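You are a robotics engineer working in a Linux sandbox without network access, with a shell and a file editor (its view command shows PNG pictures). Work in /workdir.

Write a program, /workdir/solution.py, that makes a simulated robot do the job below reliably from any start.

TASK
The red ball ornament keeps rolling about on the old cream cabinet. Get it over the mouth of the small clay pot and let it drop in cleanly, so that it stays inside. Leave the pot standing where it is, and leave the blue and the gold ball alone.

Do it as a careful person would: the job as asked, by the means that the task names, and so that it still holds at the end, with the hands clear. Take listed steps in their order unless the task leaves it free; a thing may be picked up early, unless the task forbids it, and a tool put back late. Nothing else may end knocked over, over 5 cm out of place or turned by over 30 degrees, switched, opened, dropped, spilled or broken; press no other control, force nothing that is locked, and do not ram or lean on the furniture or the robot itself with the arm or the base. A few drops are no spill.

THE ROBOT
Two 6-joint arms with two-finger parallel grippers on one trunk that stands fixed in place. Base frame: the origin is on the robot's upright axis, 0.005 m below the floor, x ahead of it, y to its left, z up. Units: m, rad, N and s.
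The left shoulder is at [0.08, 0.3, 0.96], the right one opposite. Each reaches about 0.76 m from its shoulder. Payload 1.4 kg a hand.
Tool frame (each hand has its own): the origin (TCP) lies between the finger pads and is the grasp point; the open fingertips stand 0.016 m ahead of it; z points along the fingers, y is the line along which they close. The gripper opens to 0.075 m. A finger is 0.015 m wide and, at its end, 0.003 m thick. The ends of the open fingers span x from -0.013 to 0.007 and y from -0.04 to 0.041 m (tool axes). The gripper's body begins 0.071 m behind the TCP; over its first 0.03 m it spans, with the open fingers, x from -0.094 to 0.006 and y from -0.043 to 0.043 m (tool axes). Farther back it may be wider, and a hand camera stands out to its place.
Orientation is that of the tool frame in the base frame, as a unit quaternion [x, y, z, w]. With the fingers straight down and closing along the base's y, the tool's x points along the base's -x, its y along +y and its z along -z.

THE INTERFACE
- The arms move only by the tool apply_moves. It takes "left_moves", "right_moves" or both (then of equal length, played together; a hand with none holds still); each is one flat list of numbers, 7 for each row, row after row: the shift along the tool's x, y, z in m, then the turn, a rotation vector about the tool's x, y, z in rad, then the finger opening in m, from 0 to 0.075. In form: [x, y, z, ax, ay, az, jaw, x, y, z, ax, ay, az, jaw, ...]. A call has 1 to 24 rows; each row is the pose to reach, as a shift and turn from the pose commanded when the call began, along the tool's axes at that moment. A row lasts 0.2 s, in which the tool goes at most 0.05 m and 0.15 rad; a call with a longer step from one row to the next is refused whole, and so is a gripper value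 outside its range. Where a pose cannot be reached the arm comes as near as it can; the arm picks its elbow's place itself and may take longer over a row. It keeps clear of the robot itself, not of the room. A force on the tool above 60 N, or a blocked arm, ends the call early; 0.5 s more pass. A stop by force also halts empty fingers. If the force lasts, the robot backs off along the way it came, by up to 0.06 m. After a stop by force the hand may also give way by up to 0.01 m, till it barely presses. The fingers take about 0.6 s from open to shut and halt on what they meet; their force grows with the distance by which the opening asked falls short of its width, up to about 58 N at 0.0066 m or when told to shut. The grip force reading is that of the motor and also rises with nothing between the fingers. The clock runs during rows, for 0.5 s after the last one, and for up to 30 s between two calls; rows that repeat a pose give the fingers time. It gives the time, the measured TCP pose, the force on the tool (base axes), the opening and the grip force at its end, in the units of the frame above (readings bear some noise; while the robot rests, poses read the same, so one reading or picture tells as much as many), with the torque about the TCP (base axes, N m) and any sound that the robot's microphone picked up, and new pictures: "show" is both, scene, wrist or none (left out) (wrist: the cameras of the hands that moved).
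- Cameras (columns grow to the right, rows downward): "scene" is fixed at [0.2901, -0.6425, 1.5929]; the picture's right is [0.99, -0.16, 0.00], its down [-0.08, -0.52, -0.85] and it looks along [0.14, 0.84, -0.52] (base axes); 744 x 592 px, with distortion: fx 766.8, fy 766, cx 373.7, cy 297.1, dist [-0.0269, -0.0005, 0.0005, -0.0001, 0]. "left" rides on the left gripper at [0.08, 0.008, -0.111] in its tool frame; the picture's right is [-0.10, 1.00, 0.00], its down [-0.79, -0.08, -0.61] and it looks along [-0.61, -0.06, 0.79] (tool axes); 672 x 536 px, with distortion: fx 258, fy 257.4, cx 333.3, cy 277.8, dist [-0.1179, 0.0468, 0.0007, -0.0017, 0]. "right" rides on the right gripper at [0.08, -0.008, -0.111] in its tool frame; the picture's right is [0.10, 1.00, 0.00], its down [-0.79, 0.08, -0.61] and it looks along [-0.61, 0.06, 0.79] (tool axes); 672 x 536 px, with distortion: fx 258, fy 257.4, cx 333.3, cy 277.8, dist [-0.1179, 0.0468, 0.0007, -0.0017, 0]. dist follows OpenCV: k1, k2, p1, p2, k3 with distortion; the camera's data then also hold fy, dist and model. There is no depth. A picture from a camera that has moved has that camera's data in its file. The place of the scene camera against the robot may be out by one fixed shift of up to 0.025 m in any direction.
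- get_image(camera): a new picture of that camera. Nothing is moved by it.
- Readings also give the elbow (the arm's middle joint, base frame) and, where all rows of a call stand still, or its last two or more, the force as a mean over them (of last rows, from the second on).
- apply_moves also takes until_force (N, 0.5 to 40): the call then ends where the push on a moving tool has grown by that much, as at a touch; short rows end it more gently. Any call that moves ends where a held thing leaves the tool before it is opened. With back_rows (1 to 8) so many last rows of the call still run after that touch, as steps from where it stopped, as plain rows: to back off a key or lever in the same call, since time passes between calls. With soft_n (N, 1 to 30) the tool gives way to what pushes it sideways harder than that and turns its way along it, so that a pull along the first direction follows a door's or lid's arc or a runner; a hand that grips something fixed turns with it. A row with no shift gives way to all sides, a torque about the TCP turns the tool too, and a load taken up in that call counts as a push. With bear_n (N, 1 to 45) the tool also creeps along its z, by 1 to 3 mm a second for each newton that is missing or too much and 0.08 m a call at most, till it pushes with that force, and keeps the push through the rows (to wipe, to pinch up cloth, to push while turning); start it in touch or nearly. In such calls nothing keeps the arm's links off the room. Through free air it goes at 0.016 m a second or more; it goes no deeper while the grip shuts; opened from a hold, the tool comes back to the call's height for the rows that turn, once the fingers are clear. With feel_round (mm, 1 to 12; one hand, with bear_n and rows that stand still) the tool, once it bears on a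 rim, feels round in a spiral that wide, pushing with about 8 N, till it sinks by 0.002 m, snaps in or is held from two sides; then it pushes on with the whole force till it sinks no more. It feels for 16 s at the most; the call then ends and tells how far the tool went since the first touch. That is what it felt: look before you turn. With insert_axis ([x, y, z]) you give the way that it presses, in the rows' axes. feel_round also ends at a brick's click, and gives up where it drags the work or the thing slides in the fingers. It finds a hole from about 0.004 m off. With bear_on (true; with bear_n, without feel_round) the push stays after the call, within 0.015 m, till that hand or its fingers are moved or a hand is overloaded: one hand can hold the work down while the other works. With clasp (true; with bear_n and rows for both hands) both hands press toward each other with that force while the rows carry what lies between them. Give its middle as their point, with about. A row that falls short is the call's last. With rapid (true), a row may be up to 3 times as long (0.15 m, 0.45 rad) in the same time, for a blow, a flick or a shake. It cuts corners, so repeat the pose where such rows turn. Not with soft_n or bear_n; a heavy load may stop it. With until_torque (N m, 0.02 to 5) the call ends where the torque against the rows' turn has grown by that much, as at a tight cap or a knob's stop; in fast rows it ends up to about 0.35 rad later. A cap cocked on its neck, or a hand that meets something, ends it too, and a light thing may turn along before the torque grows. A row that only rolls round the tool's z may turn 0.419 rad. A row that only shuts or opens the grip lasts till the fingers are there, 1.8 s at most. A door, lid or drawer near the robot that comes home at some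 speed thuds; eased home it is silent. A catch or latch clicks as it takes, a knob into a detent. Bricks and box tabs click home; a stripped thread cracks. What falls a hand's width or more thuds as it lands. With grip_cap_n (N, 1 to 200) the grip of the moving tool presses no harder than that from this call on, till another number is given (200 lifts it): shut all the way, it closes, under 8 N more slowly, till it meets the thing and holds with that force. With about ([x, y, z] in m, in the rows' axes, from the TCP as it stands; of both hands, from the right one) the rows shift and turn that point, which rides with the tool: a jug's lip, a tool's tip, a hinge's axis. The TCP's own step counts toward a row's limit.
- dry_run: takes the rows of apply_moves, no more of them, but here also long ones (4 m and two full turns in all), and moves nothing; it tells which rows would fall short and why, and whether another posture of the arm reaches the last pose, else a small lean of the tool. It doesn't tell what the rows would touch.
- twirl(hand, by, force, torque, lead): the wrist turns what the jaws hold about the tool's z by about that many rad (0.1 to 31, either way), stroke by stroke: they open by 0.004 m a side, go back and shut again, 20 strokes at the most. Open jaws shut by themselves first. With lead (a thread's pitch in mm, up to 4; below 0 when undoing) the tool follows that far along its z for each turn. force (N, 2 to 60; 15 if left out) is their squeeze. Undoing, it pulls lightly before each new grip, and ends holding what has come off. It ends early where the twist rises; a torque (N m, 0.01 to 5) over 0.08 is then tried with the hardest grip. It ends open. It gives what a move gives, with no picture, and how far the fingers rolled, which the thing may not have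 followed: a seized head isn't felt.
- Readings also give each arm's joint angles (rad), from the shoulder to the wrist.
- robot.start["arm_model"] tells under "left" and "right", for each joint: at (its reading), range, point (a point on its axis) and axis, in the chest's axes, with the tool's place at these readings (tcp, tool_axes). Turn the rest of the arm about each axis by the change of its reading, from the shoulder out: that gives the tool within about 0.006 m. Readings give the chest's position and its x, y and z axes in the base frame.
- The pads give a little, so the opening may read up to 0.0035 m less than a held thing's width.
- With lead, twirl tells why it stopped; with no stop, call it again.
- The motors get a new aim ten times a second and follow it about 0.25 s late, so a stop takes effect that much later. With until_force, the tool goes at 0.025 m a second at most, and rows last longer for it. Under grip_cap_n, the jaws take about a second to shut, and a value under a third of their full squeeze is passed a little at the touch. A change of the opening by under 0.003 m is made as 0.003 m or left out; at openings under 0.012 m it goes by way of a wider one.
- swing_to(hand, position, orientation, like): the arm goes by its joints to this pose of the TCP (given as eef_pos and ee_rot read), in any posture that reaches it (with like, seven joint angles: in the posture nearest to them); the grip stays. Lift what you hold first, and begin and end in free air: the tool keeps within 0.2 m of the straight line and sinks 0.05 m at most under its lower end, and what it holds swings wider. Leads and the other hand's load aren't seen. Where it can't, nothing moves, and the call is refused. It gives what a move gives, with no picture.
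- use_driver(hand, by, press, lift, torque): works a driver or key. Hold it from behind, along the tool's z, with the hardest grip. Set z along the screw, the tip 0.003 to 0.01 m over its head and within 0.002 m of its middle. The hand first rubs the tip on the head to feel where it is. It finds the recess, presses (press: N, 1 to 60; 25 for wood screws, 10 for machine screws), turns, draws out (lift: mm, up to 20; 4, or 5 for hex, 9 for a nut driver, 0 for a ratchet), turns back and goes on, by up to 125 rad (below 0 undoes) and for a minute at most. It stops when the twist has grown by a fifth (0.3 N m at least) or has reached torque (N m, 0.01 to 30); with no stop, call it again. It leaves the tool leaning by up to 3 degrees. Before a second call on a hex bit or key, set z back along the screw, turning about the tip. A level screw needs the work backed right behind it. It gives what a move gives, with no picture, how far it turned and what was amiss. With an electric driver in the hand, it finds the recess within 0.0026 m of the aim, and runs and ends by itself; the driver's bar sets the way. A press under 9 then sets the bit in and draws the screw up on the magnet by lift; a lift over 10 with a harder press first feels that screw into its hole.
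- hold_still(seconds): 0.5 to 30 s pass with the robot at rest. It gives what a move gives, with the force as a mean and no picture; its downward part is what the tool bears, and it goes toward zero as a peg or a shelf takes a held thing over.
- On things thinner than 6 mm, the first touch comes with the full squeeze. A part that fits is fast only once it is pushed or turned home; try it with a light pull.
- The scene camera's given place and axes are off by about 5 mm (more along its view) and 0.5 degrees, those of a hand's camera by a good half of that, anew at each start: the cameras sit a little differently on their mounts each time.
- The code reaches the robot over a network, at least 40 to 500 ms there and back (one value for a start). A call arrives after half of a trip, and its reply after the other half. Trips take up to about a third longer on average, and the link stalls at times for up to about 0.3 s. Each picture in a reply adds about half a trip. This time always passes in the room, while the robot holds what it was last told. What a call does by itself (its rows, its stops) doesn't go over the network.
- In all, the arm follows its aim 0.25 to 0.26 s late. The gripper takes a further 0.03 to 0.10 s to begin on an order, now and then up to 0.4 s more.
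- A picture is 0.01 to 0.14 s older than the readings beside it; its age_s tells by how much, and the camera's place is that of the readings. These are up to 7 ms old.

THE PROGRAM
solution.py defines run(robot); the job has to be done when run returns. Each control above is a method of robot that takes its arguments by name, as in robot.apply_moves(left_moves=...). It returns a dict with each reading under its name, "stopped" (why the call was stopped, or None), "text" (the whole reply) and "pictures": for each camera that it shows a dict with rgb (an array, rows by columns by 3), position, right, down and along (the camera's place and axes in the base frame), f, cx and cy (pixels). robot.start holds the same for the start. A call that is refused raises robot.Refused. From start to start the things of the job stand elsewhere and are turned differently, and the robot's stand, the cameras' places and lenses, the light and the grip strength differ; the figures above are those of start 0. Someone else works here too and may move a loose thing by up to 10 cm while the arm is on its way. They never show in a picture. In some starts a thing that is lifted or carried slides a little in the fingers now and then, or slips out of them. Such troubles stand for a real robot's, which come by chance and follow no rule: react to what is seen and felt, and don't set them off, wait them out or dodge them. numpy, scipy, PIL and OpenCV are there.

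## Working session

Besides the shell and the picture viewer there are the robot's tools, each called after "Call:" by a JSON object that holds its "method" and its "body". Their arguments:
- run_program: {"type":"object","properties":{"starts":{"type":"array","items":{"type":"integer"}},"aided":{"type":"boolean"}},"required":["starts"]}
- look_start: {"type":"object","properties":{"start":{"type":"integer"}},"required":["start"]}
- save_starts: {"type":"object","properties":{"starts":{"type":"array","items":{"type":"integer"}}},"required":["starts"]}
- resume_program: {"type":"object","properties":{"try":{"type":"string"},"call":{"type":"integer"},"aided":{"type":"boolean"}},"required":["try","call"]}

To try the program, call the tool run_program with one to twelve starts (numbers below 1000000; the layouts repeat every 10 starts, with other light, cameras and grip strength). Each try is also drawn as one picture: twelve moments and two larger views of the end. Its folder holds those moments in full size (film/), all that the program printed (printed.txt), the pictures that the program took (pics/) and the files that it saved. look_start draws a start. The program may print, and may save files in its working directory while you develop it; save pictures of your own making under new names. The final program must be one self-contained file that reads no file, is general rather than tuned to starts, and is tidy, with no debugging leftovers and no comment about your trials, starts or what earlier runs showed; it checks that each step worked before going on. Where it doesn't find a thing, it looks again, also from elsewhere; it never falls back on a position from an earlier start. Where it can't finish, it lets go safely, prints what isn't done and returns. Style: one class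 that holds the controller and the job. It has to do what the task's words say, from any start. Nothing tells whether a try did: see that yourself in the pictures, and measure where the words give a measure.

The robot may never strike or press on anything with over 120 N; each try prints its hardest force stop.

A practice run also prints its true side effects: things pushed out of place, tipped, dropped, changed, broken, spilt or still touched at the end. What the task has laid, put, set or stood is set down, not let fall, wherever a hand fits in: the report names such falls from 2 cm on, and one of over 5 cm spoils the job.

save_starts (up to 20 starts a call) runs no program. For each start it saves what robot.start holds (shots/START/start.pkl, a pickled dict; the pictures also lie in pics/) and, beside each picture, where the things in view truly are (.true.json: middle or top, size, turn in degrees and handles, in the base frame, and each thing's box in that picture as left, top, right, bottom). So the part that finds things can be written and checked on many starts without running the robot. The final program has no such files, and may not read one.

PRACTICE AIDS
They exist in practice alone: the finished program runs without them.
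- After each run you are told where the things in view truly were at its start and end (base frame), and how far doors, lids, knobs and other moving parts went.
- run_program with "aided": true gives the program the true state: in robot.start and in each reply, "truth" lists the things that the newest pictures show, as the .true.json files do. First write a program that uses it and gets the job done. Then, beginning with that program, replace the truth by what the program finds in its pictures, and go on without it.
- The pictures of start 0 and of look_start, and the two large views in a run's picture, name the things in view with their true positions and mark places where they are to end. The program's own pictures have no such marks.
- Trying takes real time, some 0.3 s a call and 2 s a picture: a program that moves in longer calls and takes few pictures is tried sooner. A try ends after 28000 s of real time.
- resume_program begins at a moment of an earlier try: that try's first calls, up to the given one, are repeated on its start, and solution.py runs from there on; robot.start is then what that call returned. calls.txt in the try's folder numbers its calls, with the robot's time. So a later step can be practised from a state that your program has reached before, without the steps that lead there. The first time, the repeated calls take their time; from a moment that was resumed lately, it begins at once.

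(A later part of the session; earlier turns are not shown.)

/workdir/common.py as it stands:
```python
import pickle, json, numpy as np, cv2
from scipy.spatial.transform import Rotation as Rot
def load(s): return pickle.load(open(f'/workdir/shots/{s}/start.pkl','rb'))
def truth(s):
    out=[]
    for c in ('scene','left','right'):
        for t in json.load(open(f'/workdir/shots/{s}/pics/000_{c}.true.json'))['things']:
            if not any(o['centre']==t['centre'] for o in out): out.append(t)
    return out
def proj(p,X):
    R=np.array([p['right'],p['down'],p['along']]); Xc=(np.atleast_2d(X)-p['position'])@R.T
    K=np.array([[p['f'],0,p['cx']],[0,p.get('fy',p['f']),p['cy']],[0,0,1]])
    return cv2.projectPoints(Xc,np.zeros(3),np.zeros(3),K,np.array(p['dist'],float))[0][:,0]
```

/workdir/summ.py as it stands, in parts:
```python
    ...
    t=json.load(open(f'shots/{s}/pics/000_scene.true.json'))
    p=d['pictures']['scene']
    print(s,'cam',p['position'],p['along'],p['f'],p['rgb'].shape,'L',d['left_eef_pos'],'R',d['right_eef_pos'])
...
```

Call:
{"method": "run_program", "body": {"starts": [0,1], "aided": true}}

```text
start 0: the program ran to its end; ended at 30 s after 17 calls; force stops 0; side effects: none; picture: runs/002_start0/film.png
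truly, at the start (base frame, m): ball ornament middle [0.455, 0.252, 0.935], turned 93.0 degrees; clay pot middle [0.577, 0.04, 0.952], turned -117.0 degrees; ball ornament middle [0.549, 0.376, 0.935], turned 179.0 degrees; old cabinet left drawer middle [0.567, 0.232, 0.761], slid to 0.0 (shut 0.0, open 0.38); old cabinet right drawer middle [0.56, -0.147, 0.761], slid to 0.0 (shut 0.0, open 0.38); ball ornament middle [0.718, -0.195, 0.935], turned 179.0 degrees
truly, at the end (base frame, m): ball ornament middle [0.577, 0.04, 0.938], turned 83.0 degrees; clay pot middle [0.577, 0.04, 0.952], turned -117.0 degrees; tote lid middle [0.835, 0.162, 1.176], turned 179.0 degrees; small tote middle [0.835, 0.162, 1.114], turned 179.0 degrees; tote lid middle [0.825, 0.163, 1.038], turned 179.0 degrees; small tote middle [0.825, 0.163, 0.972], turned 179.0 degrees; ball ornament middle [0.549, 0.376, 0.935], turned 179.0 degrees; ball ornament middle [0.718, -0.195, 0.935], turned 179.0 degrees
truly, parts that move: old cabinet left drawer slides from 0 (shut) to 380 (open) mm: 0 at the start, 0 to 0 on the way, 0 at the end; old cabinet right drawer slides from 0 (shut) to 380 (open) mm: 0 at the start, 0 to 0 on the way, 0 at the end
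ol's z of: [2.094, -2.094]
chest position: [0.0001, 0.0002, 0.96]
chest axes: [[1.0, 0.0, 0.0], [0.0, 1.0, 0.0], [0.0, 0.0, 1.0]]
lift t 17.3 err mm [ -0.8  -0.9 -11.3] deg [ 0.1  1.  -0.1] F [-1.0, 1.4, -3.9] gap 0.0524 8.5 None 
    q [0.122, 0.262, 0.0, 1.614, 0.848, 1.571, 0.0] [ 0.261  1.617  0.846  1.571 -0.008]
high t 19.1 err mm [0.4 0.5 0.6] deg [-0.1  0.2  0.1] F [-1.1, -0.7, -3.0] gap 0.0524 8.6 None 
    q [0.119, 0.185, 0.0, 1.319, 1.203, 1.569, 0.0] [ 0.187  1.319  1.204  1.568 -0.008]
before t 22.0 err mm [-3.1  3.4  7.2] deg [ 0.  -0.2  0.3] F [-4.3, 3.2, -3.3] gap 0.0524 8.7 None 
    q [0.463, 0.328, 0.0, 1.26, 0.695, 1.573, -0.002] [ 0.33   1.258  0.696  1.575 -0.008]
above t 23.5 err mm [ 0.7 -1.8  6.2] deg [-0.5 -0.9  0. ] F [-7.4, 4.0, -4.8] gap 0.0524 8.2 None 
    q [0.468, 0.677, 0.0, 0.805, 0.787, 1.573, 0.002] [ 0.679  0.801  0.789  1.572 -0.01 ]
above2 t 24.8 err mm [ 1.6 -1.5 -3.2] deg [ 0.3  0.2 -0.1] F [3.5, -1.6, 2.6] gap 0.0524 8.2 None 
    q [0.468, 0.675, 0.0, 0.894, 0.726, 1.573, -0.003] [ 0.672  0.898  0.722  1.573 -0.005]
in t 25.9 err mm [ 0.3  0.2 -9.5] deg [0.7 1.1 0. ] F [7.9, -4.1, 1.1] gap 0.0524 8.4 None 
    q [0.466, 0.654, 0.0, 1.025, 0.63, 1.573, -0.002] [ 0.654  1.024  0.63   1.573 -0.005]
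drop t 27.4 err mm [ 0.5  0.2 -0.1] deg [-0.1 -0.  -0.1] F [2.3, -0.9, 0.4] gap 0.0623 0.0 None 
    q [0.466, 0.654, 0.0, 1.023, 0.63, 1.573, -0.003] [ 0.655  1.025  0.628  1.57  -0.005]
time: 27.4
left_eef_pos: [0.5778, 0.0404, 1.0084]
left_ee_rot: [0.212, 0.889, -0.093, 0.394]
left_wrist_force: [2.3, -0.9, 0.4]
left_mean force: [2.48, -1.41, -0.02]
left_torque: [-0.01, 0.0, -0.01]
left_finger_gap: 0.0623
left_gripper_force: 0.0
left_joint angles: [0.466, 0.654, 0.0, 1.023, 0.63, 1.573, -0.003]
left_elbow: [0.222, 0.2189, 1.169]
right_eef_pos: [0.3578, -0.2003, 1.1603]
right_ee_rot: [-0.163, 0.935, 0.055, 0.31]
right_wrist_force: [-1.1, -1.0, -2.2]
right_mean force: [-1.24, -1.19, -2.2]
right_torque: [0.03, 0.06, -0.01]
right_finger_gap: 0.0749
right_gripper_force: 0.0
right_joint angles: [0.316, -0.049, 0.0, 1.194, 1.356, 1.553, -0.023]
right_elbow: [0.067, -0.298, 1.2241]
left joints allow a turn about the tool's z of: [2.094, -2.094]
chest position: [0.0001, 0.0002, 0.96]
chest axes: [[1.0, 0.0, 0.0], [0.0, 1.0, 0.0], [0.0, 0.0, 1.0]]
up t 30.2 err mm [1.2 0.1 6.3] deg [-1.1 -2.4 -0.2] F [-0.1, -0.3, 1.3] gap 0.0623 0.1 None 
    q [0.464, 0.66, 0.0, 0.302, 1.278, 1.566, -0.005] [ 0.653  0.317  1.27   1.566 -0.002]

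start 1: the program ran to its end; ended at 30 s after 17 calls; force stops 0; side effects: none; picture: runs/002_start1/film.png
truly, at the start (base frame, m): ball ornament middle [0.653, -0.117, 0.931], turned 30.0 degrees; clay pot middle [0.568, -0.289, 0.947], turned 134.0 degrees; old cabinet right drawer middle [0.561, -0.171, 0.756], slid to 0.0 (shut 0.0, open 0.38); old cabinet left drawer middle [0.578, 0.208, 0.756], slid to 0.0 (shut 0.0, open 0.38); ball ornament middle [0.549, 0.007, 0.931], turned 177.0 degrees; ball ornament middle [0.719, -0.224, 0.931], turned 177.0 degrees
truly, at the end (base frame, m): ball ornament middle [0.57, -0.288, 0.934], turned 20.0 degrees; clay pot middle [0.568, -0.289, 0.947], turned 134.0 degrees; ball ornament middle [0.719, -0.224, 0.931], turned 177.0 degrees; ball ornament middle [0.549, 0.007, 0.931], turned 177.0 degrees; old cabinet right drawer middle [0.561, -0.171, 0.756], slid to 0.0 (shut 0.0, open 0.38)
truly, parts that move: old cabinet right drawer slides from 0 (shut) to 380 (open) mm: 0 at the start, 0 to 0 on the way, 0 at the end; old cabinet left drawer slides from 0 (shut) to 380 (open) mm: 0 at the start, 0 to 0 on the way, 0 at the end
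oints allow a turn about the tool's z of: [2.094, -2.094]
chest position: [0.0, -0.0, 0.9599]
chest axes: [[1.0, 0.0, 0.0], [0.0, 1.0, 0.0], [0.0, 0.0, 1.0]]
lift t 17.5 err mm [ -1.6  -0.8 -13.8] deg [-0.4  1.5 -0.2] F [-8.3, -2.3, -3.8] gap 0.0523 7.5 None 
    q [0.298, 0.857, 0.0, 0.89, 0.565, 1.573, 0.002] [0.857 0.889 0.566 1.584 0.002]
high t 19.4 err mm [ 1.2  1.1 -3. ] deg [-0.   0.2  0.3] F [6.8, 1.9, 0.2] gap 0.0523 7.3 None 
    q [0.3, 0.599, 0.0, 0.955, 0.737, 1.566, -0.003] [ 0.599  0.953  0.738  1.589 -0.003]
before t 22.0 err mm [ 2.3 -1.   5.9] deg [ 0.2 -1.1 -0.2] F [3.5, 0.7, 3.2] gap 0.0523 7.5 None 
    q [0.019, 0.284, 0.0, 1.218, 1.011, 1.569, 0.002] [0.284 1.219 1.009 1.586 0.002]
above t 23.5 err mm [-5.  -0.1  4.8] deg [ 0.1 -0.3 -0. ] F [-9.7, -1.1, -5.4] gap 0.0523 7.9 None 
    q [0.021, 0.59, 0.0, 0.833, 1.103, 1.569, 0.0] [0.59  0.83  1.106 1.586 0.   ]
above2 t 24.7 err mm [0.1 0.9 0.8] deg [ 0.1 -0.   0.1] F [-2.9, -0.6, -0.4] gap 0.0523 7.3 None 
    q [0.023, 0.588, 0.0, 0.911, 1.031, 1.569, 0.0] [0.586 0.915 1.029 1.585 0.   ]
in t 26.0 err mm [ 1.  -0.2 -9.1] deg [0.  1.2 0.1] F [7.7, 0.7, 2.4] gap 0.0523 7.4 None 
    q [0.019, 0.578, 0.0, 1.042, 0.932, 1.569, 0.0] [ 0.578  1.042  0.931  1.587 -0.002]
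drop t 27.4 err mm [-0.1 -0.2  0.2] deg [-0.1 -0.  -0.1] F [5.5, -0.5, 1.3] gap 0.0624 0.1 None 
    q [0.021, 0.578, 0.0, 1.042, 0.932, 1.569, 0.0] [ 0.577  1.042  0.932  1.584 -0.   ]
time: 27.4
left_eef_pos: [0.3583, 0.2021, 1.1582]
left_ee_rot: [0.161, 0.936, -0.053, 0.309]
left_wrist_force: [-1.7, 0.9, -1.6]
left_mean force: [-0.36, 0.65, -0.97]
left_torque: [0.01, 0.06, 0.05]
left_finger_gap: 0.0749
left_gripper_force: 0.0
left_joint angles: [0.311, -0.052, 0.0, 1.208, 1.349, 1.553, -0.024]
left_elbow: [0.0662, 0.298, 1.2241]
right_eef_pos: [0.5689, -0.2894, 1.0051]
right_ee_rot: [-0.01, 0.957, 0.003, 0.291]
right_wrist_force: [5.5, -0.5, 1.3]
right_mean force: [5.39, 0.37, 1.37]
right_torque: [0.02, 0.09, -0.02]
right_finger_gap: 0.0624
right_gripper_force: 0.1
right_joint angles: [0.021, 0.578, 0.0, 1.042, 0.932, 1.569, 0.0]
right_elbow: [0.2239, -0.2971, 1.1808]
right joints allow a turn about the tool's z of: [2.094, -2.094]
chest position: [0.0, -0.0, 0.9599]
chest axes: [[1.0, 0.0, 0.0], [0.0, 1.0, 0.0], [0.0, 0.0, 1.0]]
up t 29.9 err mm [ 15.8   0.3 -21.1] deg [ 0.1 -2.   0.1] F [-1.6, 0.2, -1.1] gap 0.0624 0.1 None 
    q [0.021, 0.642, 0.0, 0.316, 1.538, 1.569, -0.002] [ 0.652  0.297  1.547  1.586 -0.002]
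```

View /workdir/runs/002_start0/film.png

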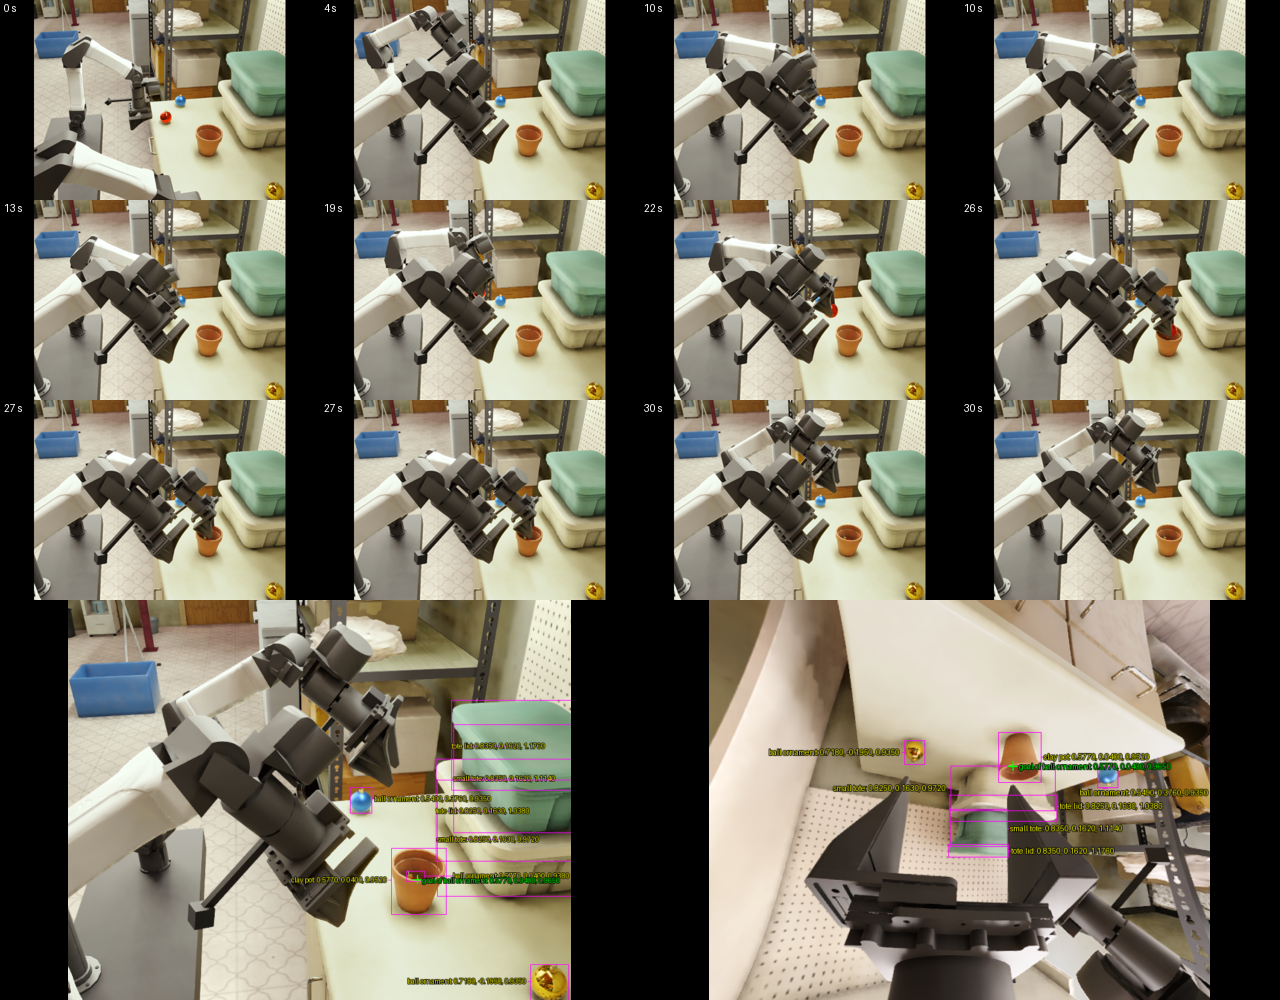

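```bash
cd /workdir; ls runs/002_start0 runs/002_start0/*/ | head -70; cat runs/002_start0/calls.txt | cut -c1-150; grep -h 'err mm' runs/002_start*/printed.txt; head -c 600 runs/002_start0/printed.txt
```

```text
runs/002_start0:
calls.txt
film
film.png
log.pkl
pics
printed.txt
solution.py

runs/002_start0/film/:
00_0s.png
01_4s.png
02_10s.png
03_10s.png
04_13s.png
05_19s.png
06_22s.png
07_26s.png
08_27s.png
09_27s.png
10_30s.png
11_30s.png

runs/002_start0/pics/:
000_left.json
000_left.png
000_right.json
000_right.png
000_scene.json
000_scene.png
001_left.json
001_left.png
001_right.json
001_right.png
001_scene.json
001_scene.png
002_left.json
002_left.png
003_left.json
003_left.png
004_left.json
004_left.png
006_left.json
006_left.png
008_left.json
008_left.png
009_left.json
009_left.png
009_scene.json
009_scene.png
010_left.json
010_left.png
011_left.json
011_left.png
012_left.json
012_left.png
014_left.json
014_left.png
014_scene.json
014_scene.png
015_left.json
015_left.png
016_left.json
016_left.png
017_left.json
017_left.png
017_scene.json
017_scene.png
018_left.json
018_left.png
1 4.4 s apply_moves
2 6.0 s apply_moves
3 7.1 s apply_moves
4 8.2 s apply_moves
5 9.2 s apply_moves
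6 10.1 s apply_moves
7 11.4 s apply_moves
8 12.8 s apply_moves
9 15.6 s apply_moves
10 17.3 s apply_moves
11 19.1 s apply_moves
12 22.0 s apply_moves
13 23.5 s apply_moves
14 24.8 s apply_moves
15 25.9 s apply_moves
16 27.4 s apply_moves
17 30.2 s apply_moves
pre0.15 t 6.0 err mm [-2.  -3.1  3.3] deg [-0.2 -0.1 -1. ] F [-1.1, -1.5, -1.1] gap 0.0749 0.0 None 
pre0.1 t 7.1 err mm [ 4.6  1.1 -1.8] deg [ 0.2 -0.4  0.3] F [4.8, -2.5, 3.1] gap 0.0749 0.1 None 
pre0.06 t 8.2 err mm [-0.5  1.   3.1] deg [ 0.1 -0.6  0.3] F [4.5, -1.2, 3.6] gap 0.0749 0.0 None 
again t 9.2 err mm [-0.6 -1.  -1.1] deg [-0.2  0.4 -0. ] F [0.8, 1.2, 0.5] gap 0.0749 0.1 None 
again t 10.1 err mm [ 0.9 -0.5 -0.7] deg [ 0.1 -0.   0.1] F [-2.1, 1.7, -1.6] gap 0.0749 0.2 None 
pre.03 t 11.4 err mm [-0.3  0.9  4.7] deg [ 0.1 -0.6  0.2] F [1.4, -1.3, 3.3] gap 0.0749 0.0 None 
at t 12.8 err mm [ 0.5 -0.1  0.6] deg [ 0.1 -0.1 -0.1] F [0.1, 1.0, 2.6] gap 0.0749 0.1 None 
shut t 15.6 err mm [-0.4 -0.4 -2.1] deg [-0.   0.4 -0.2] F [-3.1, -0.3, 0.5] gap 0.0524 8.4 None 
lift t 17.3 err mm [ -0.8  -0.9 -11.3] deg [ 0.1  1.  -0.1] F [-1.0, 1.4, -3.9] gap 0.0524 8.5 None 
high t 19.1 err mm [0.4 0.5 0.6] deg [-0.1  0.2  0.1] F [-1.1, -0.7, -3.0] gap 0.0524 8.6 None 
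before t 22.0 err mm [-3.1  3.4  7.2] deg [ 0.  -0.2  0.3] F [-4.3, 3.2, -3.3] gap 0.0524 8.7 None 
above t 23.5 err mm [ 0.7 -1.8  6.2] deg [-0.5 -0.9  0. ] F [-7.4, 4.0, -4.8] gap 0.0524 8.2 None 
above2 t 24.8 err mm [ 1.6 -1.5 -3.2] deg [ 0.3  0.2 -0.1] F [3.5, -1.6, 2.6] gap 0.0524 8.2 None 
in t 25.9 err mm [ 0.3  0.2 -9.5] deg [0.7 1.1 0. ] F [7.9, -4.1, 1.1] gap 0.0524 8.4 None 
drop t 27.4 err mm [ 0.5  0.2 -0.1] deg [-0.1 -0.  -0.1] F [2.3, -0.9, 0.4] gap 0.0623 0.0 None 
up t 30.2 err mm [1.2 0.1 6.3] deg [-1.1 -2.4 -0.2] F [-0.1, -0.3, 1.3] gap 0.0623 0.1 None 
pre0.15 t 6.7 err mm [-2.4  5.4  3.9] deg [-0.1 -0.   1. ] F [-10.1, -2.7, -5.3] gap 0.0749 0.0 None 
pre0.1 t 7.8 err mm [2.4 1.1 8.2] deg [ 0.3 -1.1  0.1] F [-6.1, -1.9, -1.3] gap 0.0749 0.0 None 
pre0.06 t 8.8 err mm [ 0.8 -0.8  0.5] deg [ 0.1  0.1 -0.2] F [-6.0, -0.8, 0.1] gap 0.0749 0.1 None 
again t 9.7 err mm [ 0.3 -0.5 -0.4] deg [-0.   0.1 -0.2] F [0.2, 0.8, 2.3] gap 0.0749 0.1 None 
again t 10.6 err mm [-0.4 -0.6 -7. ] deg [-0.1  0.4 -0.1] F [-11.2, -2.6, -2.5] gap 0.0749 0.1 None 
pre.03 t 11.8 err mm [-0.2 -0.5  6. ] deg [ 0.2 -0.5 -0.2] F [-4.7, -0.6, -0.4] gap 0.0749 0.0 None 
at t 13.2 err mm [-0.9 -0.5 -2.5] deg [-0.   0.3 -0.2] F [-3.3, 0.0, 0.7] gap 0.0749 0.1 None 
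shut t 15.9 err mm [3.5 1.3 0.1] deg [ 0.1 -0.4 -0. ] F [-1.9, 0.1, -0.2] gap 0.0523 7.5 None 
lift t 17.5 err mm [ -1.6  -0.8 -13.8] deg [-0.4  1.5 -0.2] F [-8.3, -2.3, -3.8] gap 0.0523 7.5 None 
high t 19.4 err mm [ 1.2  1.1 -3. ] deg [-0.   0.2  0.3] F [6.8, 1.9, 0.2] gap 0.0523 7.3 None 
before t 22.0 err mm [ 2.3 -1.   5.9] deg [ 0.2 -1.1 -0.2] F [3.5, 0.7, 3.2] gap 0.0523 7.5 None 
above t 23.5 err mm [-5.  -0.1  4.8] deg [ 0.1 -0.3 -0. ] F [-9.7, -1.1, -5.4] gap 0.0523 7.9 None 
above2 t 24.7 err mm [0.1 0.9 0.8] deg [ 0.1 -0.   0.1] F [-2.9, -0.6, -0.4] gap 0.0523 7.3 None 
in t 26.0 err mm [ 1.  -0.2 -9.1] deg [0.  1.2 0.1] F [7.7, 0.7, 2.4] gap 0.0523 7.4 None 
drop t 27.4 err mm [-0.1 -0.2  0.2] deg [-0.1 -0.  -0.1] F [5.5, -0.5, 1.3] gap 0.0624 0.1 None 
up t 29.9 err mm [ 15.8   0.3 -21.1] deg [ 0.1 -2.   0.1] F [-1.6, 0.2, -1.1] gap 0.0624 0.1 None 
[{'name': 'ball ornament', 'centre': [0.455, 0.252, 0.935], 'size': [0.054, 0.054, 0.06], 'yaw': 93.0, 'tilt': 0, 'foot_top_z': [0.905, 0.965]}, {'name': 'clay pot', 'centre': [0.577, 0.04, 0.952], 'size': [0.099, 0.099, 0.092], 'yaw': -117.0, 'tilt': 0, 'foot_top_z': [0.905, 0.998]}, {'name': 'ball ornament', 'centre': [0.549, 0.376, 0.935], 'size': [0.054, 0.054, 0.06], 'yaw': 179.0, 'tilt': 0, 'foot_top_z': [0.905, 0.965]}, {'name': 'old cabinet left drawer', 'centre': [0.567, 0.232, 0.761], 'handles': [[0.382, 0.241, 0.785]], 'moves': 'slides', 'axis': [-1.0, 0.02, 0.0], 'now': 0.0, 'shut_
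```

```bash
cd /workdir; cat > dev/overlay.py <<'E'
import sys; sys.path.insert(0,'/workdir')
from common import *
run=sys.argv[1]; tags=sys.argv[2].split(',')
log=pickle.load(open(f'/workdir/runs/{run}/log.pkl','rb'))
ims=[]
for tag,r in log:
    if tag not in tags: continue
    for c,p in r['pictures'].items():
        if c=='scene': continue
        im=p['rgb'][:,:,::-1].copy()
        for t in r['truth']:
            a=np.linspace(0,2*np.pi,40)
            if 'ball' in t['name']:
                C=np.array(t['centre'])-[0,0,.003]; v=C-p['position']; d=np.linalg.norm(v); v/=d
                e=np.cross(v,[0,0,1]); e/=np.linalg.norm(e); f=np.cross(v,e); rr=t['size'][0]/2
                X=p['position']+v+np.tan(np.arcsin(rr/d))*(np.cos(a)[:,None]*e+np.sin(a)[:,None]*f)
            elif 'pot' in t['name']:
                rr=t['size'][0]/2
                X=np.c_[t['centre'][0]+rr*np.cos(a),t['centre'][1]+rr*np.sin(a),0*a+t['foot_top_z'][1]]
            else: continue
            X=X[(X-p['position'])@p['along']>0.3*np.linalg.norm(X-p['position'],axis=1)]
            if len(X):
              for u in proj(p,X): cv2.circle(im,tuple(np.int32(np.round(u))),1,(0,255,0),-1)
        im=im[::-1,::-1][130:].copy()
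        cv2.putText(im,tag+' '+c,(5,20),0,.7,(0,0,255),2)
        ims.append(im)
while len(ims)%3: ims.append(ims[0]*0)
out=np.vstack([np.hstack(ims[i:i+3]) for i in range(0,len(ims),3)])
cv2.imwrite('/workdir/pics/ov.png',cv2.resize(out,None,fx=.8,fy=.8,interpolation=cv2.INTER_AREA))
E
python3 dev/overlay.py 002_start1 over,pre0.15,pre0.06,at,lift,before,above,in,drop,up,high
```

```text
(no output)
```

View /workdir/pics/ov.png

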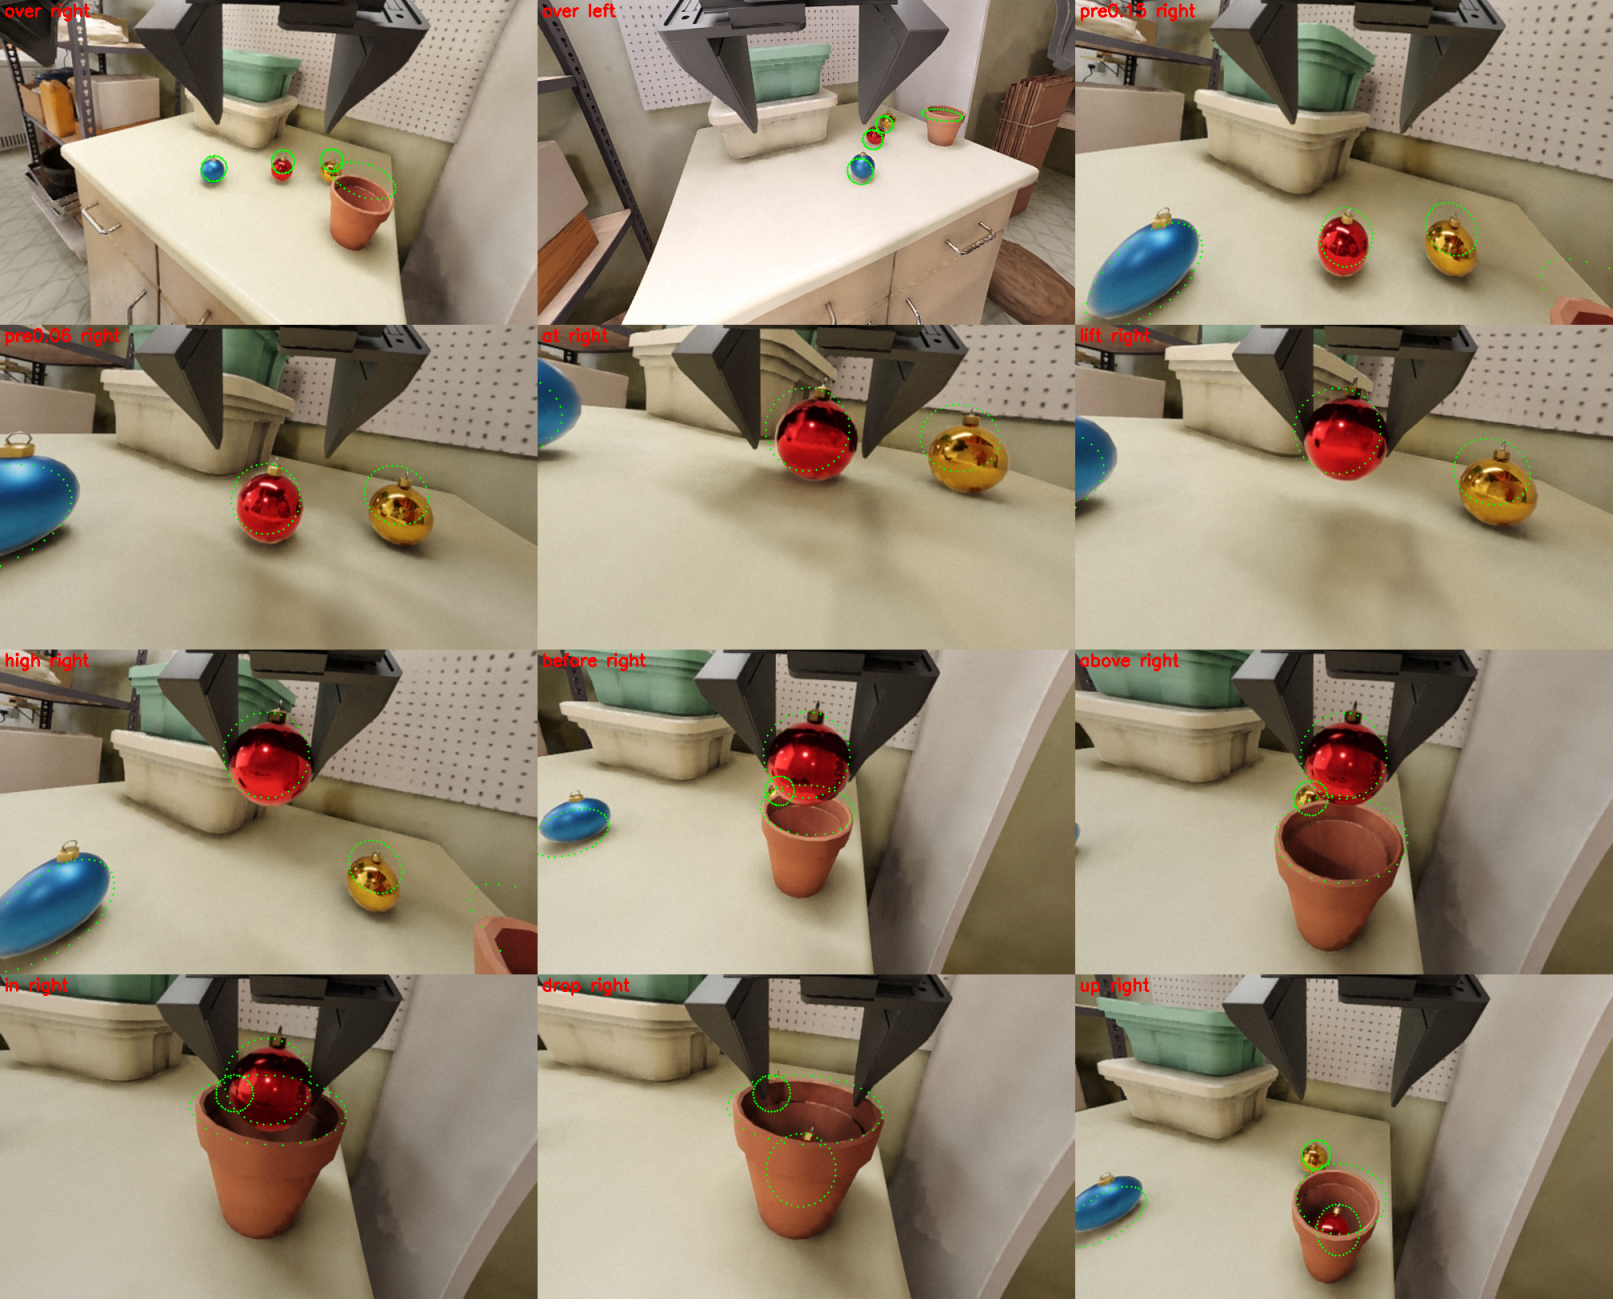

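Call:
{"method": "run_program", "body": {"starts": [3,4,5,7,8,9,13,14,15,17,18,19], "aided": true}}

```text
start 3: the program ran to its end; ended at 34 s after 17 calls; force stops 0; side effects: none; picture: runs/003_start3/film.png
truly, at the start (base frame, m): ball ornament middle [0.649, -0.072, 0.936], turned 34.0 degrees; clay pot middle [0.623, -0.303, 0.951], turned -91.0 degrees; old cabinet left drawer middle [0.552, 0.234, 0.763], slid to 0.0 (shut 0.0, open 0.38); old cabinet right drawer middle [0.572, -0.145, 0.763], slid to 0.0 (shut 0.0, open 0.38); ball ornament middle [0.543, 0.027, 0.936], turned -177.0 degrees; ball ornament middle [0.734, -0.182, 0.936], turned -177.0 degrees
truly, at the end (base frame, m): ball ornament middle [0.623, -0.303, 0.939], turned -52.0 degrees; clay pot middle [0.623, -0.303, 0.951], turned -91.0 degrees; ball ornament middle [0.734, -0.182, 0.936], turned -177.0 degrees; ball ornament middle [0.543, 0.027, 0.936], turned -177.0 degrees; old cabinet left drawer middle [0.552, 0.234, 0.763], slid to 0.0 (shut 0.0, open 0.38); old cabinet right drawer middle [0.572, -0.145, 0.763], slid to 0.0 (shut 0.0, open 0.38)
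truly, parts that move: old cabinet left drawer slides from 0 (shut) to 380 (open) mm: 0 at the start, 0 to 0 on the way, 0 at the end; old cabinet right drawer slides from 0 (shut) to 380 (open) mm: 0 at the start, 0 to 0 on the way, 0 at the end
, -0.0002, 0.96]
chest axes: [[1.0, 0.0, 0.0], [0.0, 1.0, 0.0], [0.0, 0.0, 1.0]]
lift t 19.0 err mm [ 0.4  0.2 -1.6] deg [ 0.1 -0.1  0.1] F [-11.7, -3.9, -4.6] gap 0.0497 9.7 None 
    q [0.37, 0.867, 0.0, 0.845, 0.538, 1.569, 0.0] [ 0.87   0.836  0.543  1.56  -0.   ]
high t 20.9 err mm [ 4.3  1.2 -8.3] deg [-0.1  0.7  0. ] F [4.9, 1.4, 0.5] gap 0.0497 9.9 None 
    q [0.368, 0.632, 0.0, 0.93, 0.702, 1.569, 0.0] [0.632 0.93  0.701 1.561 0.   ]
before t 23.9 err mm [-1.8 -0.7 -2.7] deg [-0.   1.1  0. ] F [-2.2, 0.2, -2.9] gap 0.0497 10.0 None 
    q [-0.007, 0.316, 0.0, 1.292, 0.733, 1.569, -0.002] [ 0.317  1.289  0.734  1.56  -0.002]
above t 25.6 err mm [-1.8  0.1 11.9] deg [ 0.  -1.5  0.2] F [-10.9, 0.4, -5.8] gap 0.0497 9.4 None 
    q [-0.005, 0.607, 0.0, 0.888, 0.801, 1.569, -0.002] [ 0.606  0.89   0.799  1.562 -0.002]
above2 t 26.9 err mm [ 0.3 -0.6  0.6] deg [-0. -0.  0.] F [-4.1, -0.2, -0.4] gap 0.0497 9.0 None 
    q [-0.007, 0.609, 0.0, 0.977, 0.733, 1.567, -0.002] [ 6.120e-01  9.730e-01  7.360e-01  1.559e+00 -1.000e-03]
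in t 28.2 err mm [  0.7   0.2 -10. ] deg [-0.   1.1  0. ] F [7.7, -0.5, 3.4] gap 0.0497 9.3 None 
    q [-0.005, 0.607, 0.0, 1.093, 0.641, 1.569, -0.002] [ 0.609  1.089  0.642  1.558 -0.   ]
drop t 30.3 err mm [-0.7 -0.4 -1.1] deg [ 0.   0.3 -0. ] F [-1.3, 0.7, -1.0] gap 0.0598 0.0 None 
    q [-0.007, 0.609, 0.0, 1.091, 0.644, 1.567, -0.002] [ 6.100e-01  1.090e+00  6.450e-01  1.559e+00 -1.000e-03]
time: 30.3
left_eef_pos: [0.3581, 0.2032, 1.1588]
left_ee_rot: [0.161, 0.936, -0.054, 0.307]
left_wrist_force: [-1.4, 1.8, -4.3]
left_mean force: [-2.34, 1.42, -4.08]
left_torque: [-0.02, 0.1, 0.03]
left_finger_gap: 0.0749
left_gripper_force: 0.1
left_joint angles: [0.305, -0.047, 0.0, 1.197, 1.358, 1.548, -0.028]
left_elbow: [0.067, 0.298, 1.2241]
right_eef_pos: [0.623, -0.3032, 1.0049]
right_ee_rot: [0.002, 0.922, -0.001, 0.388]
right_wrist_force: [-1.3, 0.7, -1.0]
right_mean force: [-2.52, 0.08, -1.29]
right_torque: [0.0, -0.05, 0.02]
right_finger_gap: 0.0598
right_gripper_force: 0.0
right_joint angles: [-0.007, 0.609, 0.0, 1.091, 0.644, 1.567, -0.002]
right_elbow: [0.2309, -0.301, 1.1769]
right joints allow a turn about the tool's z of: [2.094, -2.094]
chest position: [-0.0, -0.0002, 0.96]
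chest axes: [[1.0, 0.0, 0.0], [0.0, 1.0, 0.0], [0.0, 0.0, 1.0]]
up t 33.5 err mm [-4.2  0.5 10.3] deg [ 0.2 -1.9 -0.1] F [-3.5, 0.1, -2.1] gap 0.0598 0.0 None 
    q [-0.005, 0.618, 0.0, 0.326, 1.342, 1.569, 0.003] [0.626 0.312 1.351 1.558 0.004]

start 4: the program ran to its end; ended at 28 s after 17 calls; force stops 0; side effects: none; picture: runs/003_start4/film.png
truly, at the start (base frame, m): ball ornament middle [0.521, -0.157, 0.923], turned -24.0 degrees; clay pot middle [0.632, -0.221, 0.939], turned -80.0 degrees; old cabinet left drawer middle [0.627, 0.187, 0.749], slid to 0.0 (shut 0.0, open 0.38); old cabinet right drawer middle [0.608, -0.192, 0.749], slid to 0.0 (shut 0.0, open 0.38); ball ornament middle [0.596, -0.033, 0.923], turned 177.0 degrees
truly, at the end (base frame, m): ball ornament middle [0.624, -0.221, 0.928], turned -43.0 degrees; clay pot middle [0.632, -0.221, 0.939], turned -80.0 degrees; ball ornament middle [0.596, -0.033, 0.923], turned 177.0 degrees; ball ornament middle [0.766, -0.245, 0.923], turned 177.0 degrees; old cabinet right drawer middle [0.608, -0.192, 0.749], slid to 0.0 (shut 0.0, open 0.38)
truly, parts that move: old cabinet left drawer slides from 0 (shut) to 380 (open) mm: 0 at the start, 0 to 0 on the way, 0 at the end; old cabinet right drawer slides from 0 (shut) to 380 (open) mm: 0 at the start, 0 to 0 on the way, 0 at the end
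ow a turn about the tool's z of: [2.094, -2.094]
chest position: [0.0, 0.0001, 0.9601]
chest axes: [[1.0, 0.0, 0.0], [0.0, 1.0, 0.0], [0.0, 0.0, 1.0]]
lift t 17.4 err mm [-0.5 -0.2 -5.2] deg [-0.1  0.5 -0.1] F [-1.9, 0.1, -1.8] gap 0.0523 12.2 None 
    q [0.3, 0.607, 0.0, 1.145, 0.962, 1.573, 0.002] [0.607 1.146 0.961 1.578 0.002]
high t 19.0 err mm [ 2.7 -0.  -2.3] deg [-0.3  0.3  0.2] F [-5.0, -0.9, -3.8] gap 0.0523 12.3 None 
    q [0.298, 0.586, 0.0, 0.813, 1.312, 1.571, -0.005] [ 0.584  0.818  1.309  1.577 -0.005]
before t 20.6 err mm [-1.3 -0.1 -2.9] deg [-0.3  0.7  0.2] F [8.3, 2.3, 4.3] gap 0.0523 11.7 None 
    q [0.138, 0.368, 0.0, 1.262, 0.705, 1.571, -0.003] [ 0.366  1.267  0.7    1.578 -0.004]
above t 22.0 err mm [-0.3 -0.6 10.3] deg [ 0.1 -1.1  0.2] F [-12.5, -2.0, -6.1] gap 0.0523 12.1 None 
    q [0.136, 0.691, 0.0, 0.794, 0.815, 1.567, -0.005] [ 0.693  0.79   0.818  1.58  -0.003]
above2 t 23.1 err mm [ 0.1  0.1 -9. ] deg [-0.2  1.   0.1] F [6.6, 0.3, 2.0] gap 0.0523 12.0 None 
    q [0.138, 0.691, 0.0, 0.913, 0.735, 1.571, 0.0] [ 0.691  0.912  0.735  1.579 -0.002]
in t 24.1 err mm [ 0.2 -0.2 -3.1] deg [ 0.2  0.6 -0.3] F [11.2, 1.7, 3.9] gap 0.0523 11.7 None 
    q [0.136, 0.67, 0.0, 1.007, 0.656, 1.569, 0.003] [0.67  1.009 0.653 1.578 0.006]
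drop t 25.6 err mm [0.2 0.1 0.1] deg [ 0.1 -0.3  0.2] F [7.6, 1.6, 1.8] gap 0.0624 0.0 None 
    q [0.136, 0.667, 0.0, 1.014, 0.648, 1.569, 0.003] [0.666 1.018 0.644 1.581 0.004]
time: 25.6
left_eef_pos: [0.3573, 0.2017, 1.1581]
left_ee_rot: [0.161, 0.936, -0.054, 0.308]
left_wrist_force: [-2.6, 1.8, -3.5]
left_mean force: [-2.34, 1.69, -3.69]
left_torque: [0.03, 0.06, 0.04]
left_finger_gap: 0.075
left_gripper_force: 0.0
left_joint angles: [0.312, -0.052, 0.0, 1.208, 1.353, 1.552, -0.023]
left_elbow: [0.0661, 0.298, 1.224]
right_eef_pos: [0.6324, -0.2211, 1.003]
right_ee_rot: [-0.061, 0.916, 0.029, 0.395]
right_wrist_force: [7.6, 1.6, 1.8]
right_mean force: [7.9, 1.44, 2.22]
right_torque: [-0.08, 0.07, -0.02]
right_finger_gap: 0.0624
right_gripper_force: 0.0
right_joint angles: [0.136, 0.667, 0.0, 1.014, 0.648, 1.569, 0.003]
right_elbow: [0.2419, -0.275, 1.167]
right joints allow a turn about the tool's z of: [2.094, -2.094]
chest position: [0.0, 0.0001, 0.9601]
chest axes: [[1.0, 0.0, 0.0], [0.0, 1.0, 0.0], [0.0, 0.0, 1.0]]
up t 28.2 err mm [1.9 0.2 0.8] deg [ 0.4 -1.4 -0.1] F [-1.0, 0.4, -0.5] gap 0.0624 0.1 None 
    q [0.136, 0.686, 0.0, 0.302, 1.309, 1.569, 0.003] [0.685 0.304 1.308 1.579 0.003]

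start 5: the program ran to its end; ended at 32 s after 17 calls; force stops 0; side effects: none; picture: runs/003_start5/film.png
truly, at the start (base frame, m): ball ornament middle [0.503, 0.183, 0.932], turned -175.0 degrees; clay pot middle [0.684, -0.004, 0.948], turned 138.0 degrees; ball ornament middle [0.517, 0.272, 0.932], turned -173.0 degrees; old cabinet left drawer middle [0.601, 0.307, 0.759], slid to -0.0 (shut 0.0, open 0.38); old cabinet right drawer middle [0.644, -0.07, 0.759], slid to 0.0 (shut 0.0, open 0.38)
truly, at the end (base frame, m): clay pot middle [0.687, 0.006, 0.948], turned 137.0 degrees; ball ornament middle [0.808, -0.097, 0.932], turned -173.0 degrees; ball ornament middle [0.517, 0.272, 0.932], turned -173.0 degrees; small tote middle [0.876, 0.273, 1.117], turned -173.0 degrees; tote lid middle [0.877, 0.273, 1.179], turned -173.0 degrees; tote lid middle [0.866, 0.272, 1.04], turned -173.0 degrees; small tote middle [0.866, 0.272, 0.973], turned -173.0 degrees; old cabinet right drawer middle [0.644, -0.07, 0.759], slid to 0.0 (shut 0.0, open 0.38)
truly, parts that move: old cabinet left drawer slides from 0 (shut) to 380 (open) mm: -0 at the start, -0 to -0 on the way, -0 at the end; old cabinet right drawer slides from 0 (shut) to 380 (open) mm: 0 at the start, 0 to 0 on the way, 0 at the end
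 about the tool's z of: [2.094, -2.094]
chest position: [0.0, 0.0001, 0.96]
chest axes: [[1.0, 0.0, 0.0], [0.0, 1.0, 0.0], [0.0, 0.0, 1.0]]
lift t 18.6 err mm [-0.6 -0.1 -4.3] deg [0.1 0.5 0.1] F [-7.0, 1.8, -4.1] gap 0.048 13.9 None 
    q [0.26, 0.497, 0.0, 1.274, 0.941, 1.573, 0.003] [ 0.498  1.274  0.942  1.572 -0.015]
high t 20.5 err mm [ 1.5  0.5 -3. ] deg [0.1 0.5 0.1] F [8.2, -2.8, 3.7] gap 0.048 13.9 None 
    q [0.257, 0.463, 0.0, 0.981, 1.272, 1.571, 0.0] [ 0.46   0.985  1.27   1.571 -0.012]
before t 23.5 err mm [-3.1  2.9  9. ] deg [-0.3 -0.1  0.2] F [-3.4, 2.6, -0.3] gap 0.048 14.0 None 
    q [0.45, 0.517, 0.0, 1.316, 0.031, 1.569, 0.005] [ 0.517  1.317  0.029  1.57  -0.017]
above t 25.1 err mm [ 2.  -0.4  4.4] deg [-0.6 -1.1 -0.2] F [-13.4, 7.1, -4.2] gap 0.0471 10.5 None 
    q [0.452, 0.902, 0.0, 0.764, 0.18, 1.567, 0.0] [ 0.902  0.765  0.179  1.566 -0.012]
above2 t 26.2 err mm [ 0.3 -1.  -2.9] deg [ 0.4  0.5 -0.1] F [-4.1, 1.7, -1.3] gap 0.0471 9.6 None 
    q [0.454, 0.908, 0.0, 0.813, 0.159, 1.569, -0.003] [ 0.907  0.816  0.156  1.571 -0.01 ]
in t 27.3 err mm [ 1.9 -1.4 -5.7] deg [ 0.4  0.1 -0.1] F [4.2, -1.6, 2.3] gap 0.0471 10.3 None 
    q [0.454, 0.906, 0.0, 0.915, 0.051, 1.571, -0.005] [ 0.906  0.914  0.052  1.571 -0.008]
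drop t 28.8 err mm [0.1 0.  0.5] deg [-0.  -0.2 -0. ] F [7.6, -4.0, 1.7] gap 0.0573 0.0 None 
    q [0.454, 0.906, 0.0, 0.916, 0.049, 1.571, -0.005] [ 0.905  0.917  0.048  1.571 -0.007]
time: 28.8
left_eef_pos: [0.686, -0.0054, 1.0078]
left_ee_rot: [0.183, 0.783, -0.132, 0.579]
left_wrist_force: [7.6, -4.0, 1.7]
left_mean force: [7.11, -3.09, 1.57]
left_torque: [-0.01, -0.01, -0.02]
left_finger_gap: 0.0573
left_gripper_force: 0.0
left_joint angles: [0.454, 0.906, 0.0, 0.916, 0.049, 1.571, -0.005]
left_elbow: [0.265, 0.2001, 1.1231]
right_eef_pos: [0.3589, -0.201, 1.1592]
right_ee_rot: [-0.161, 0.935, 0.057, 0.311]
right_wrist_force: [1.6, -0.6, 3.3]
right_mean force: [1.87, 0.08, 3.02]
right_torque: [0.02, 0.07, -0.02]
right_finger_gap: 0.075
right_gripper_force: 0.0
right_joint angles: [0.311, -0.052, 0.0, 1.206, 1.344, 1.546, -0.023]
right_elbow: [0.0662, -0.2979, 1.2241]
left joints allow a turn about the tool's z of: [1.92, -1.92]
chest position: [0.0, 0.0001, 0.96]
chest axes: [[1.0, 0.0, 0.0], [0.0, 1.0, 0.0], [0.0, 0.0, 1.0]]
up t 31.6 err mm [  1.9  -0.6 -10.7] deg [0.4 0.9 0.1] F [-6.0, 3.5, -6.0] gap 0.0573 0.1 None 
    q [0.452, 0.644, 0.0, 0.77, 0.471, 1.571, 0.0] [ 0.642  0.775  0.467  1.572 -0.013]

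start 7: the program ran to its end; ended at 30 s after 17 calls; force stops 0; side effects: none; picture: runs/003_start7/film.png
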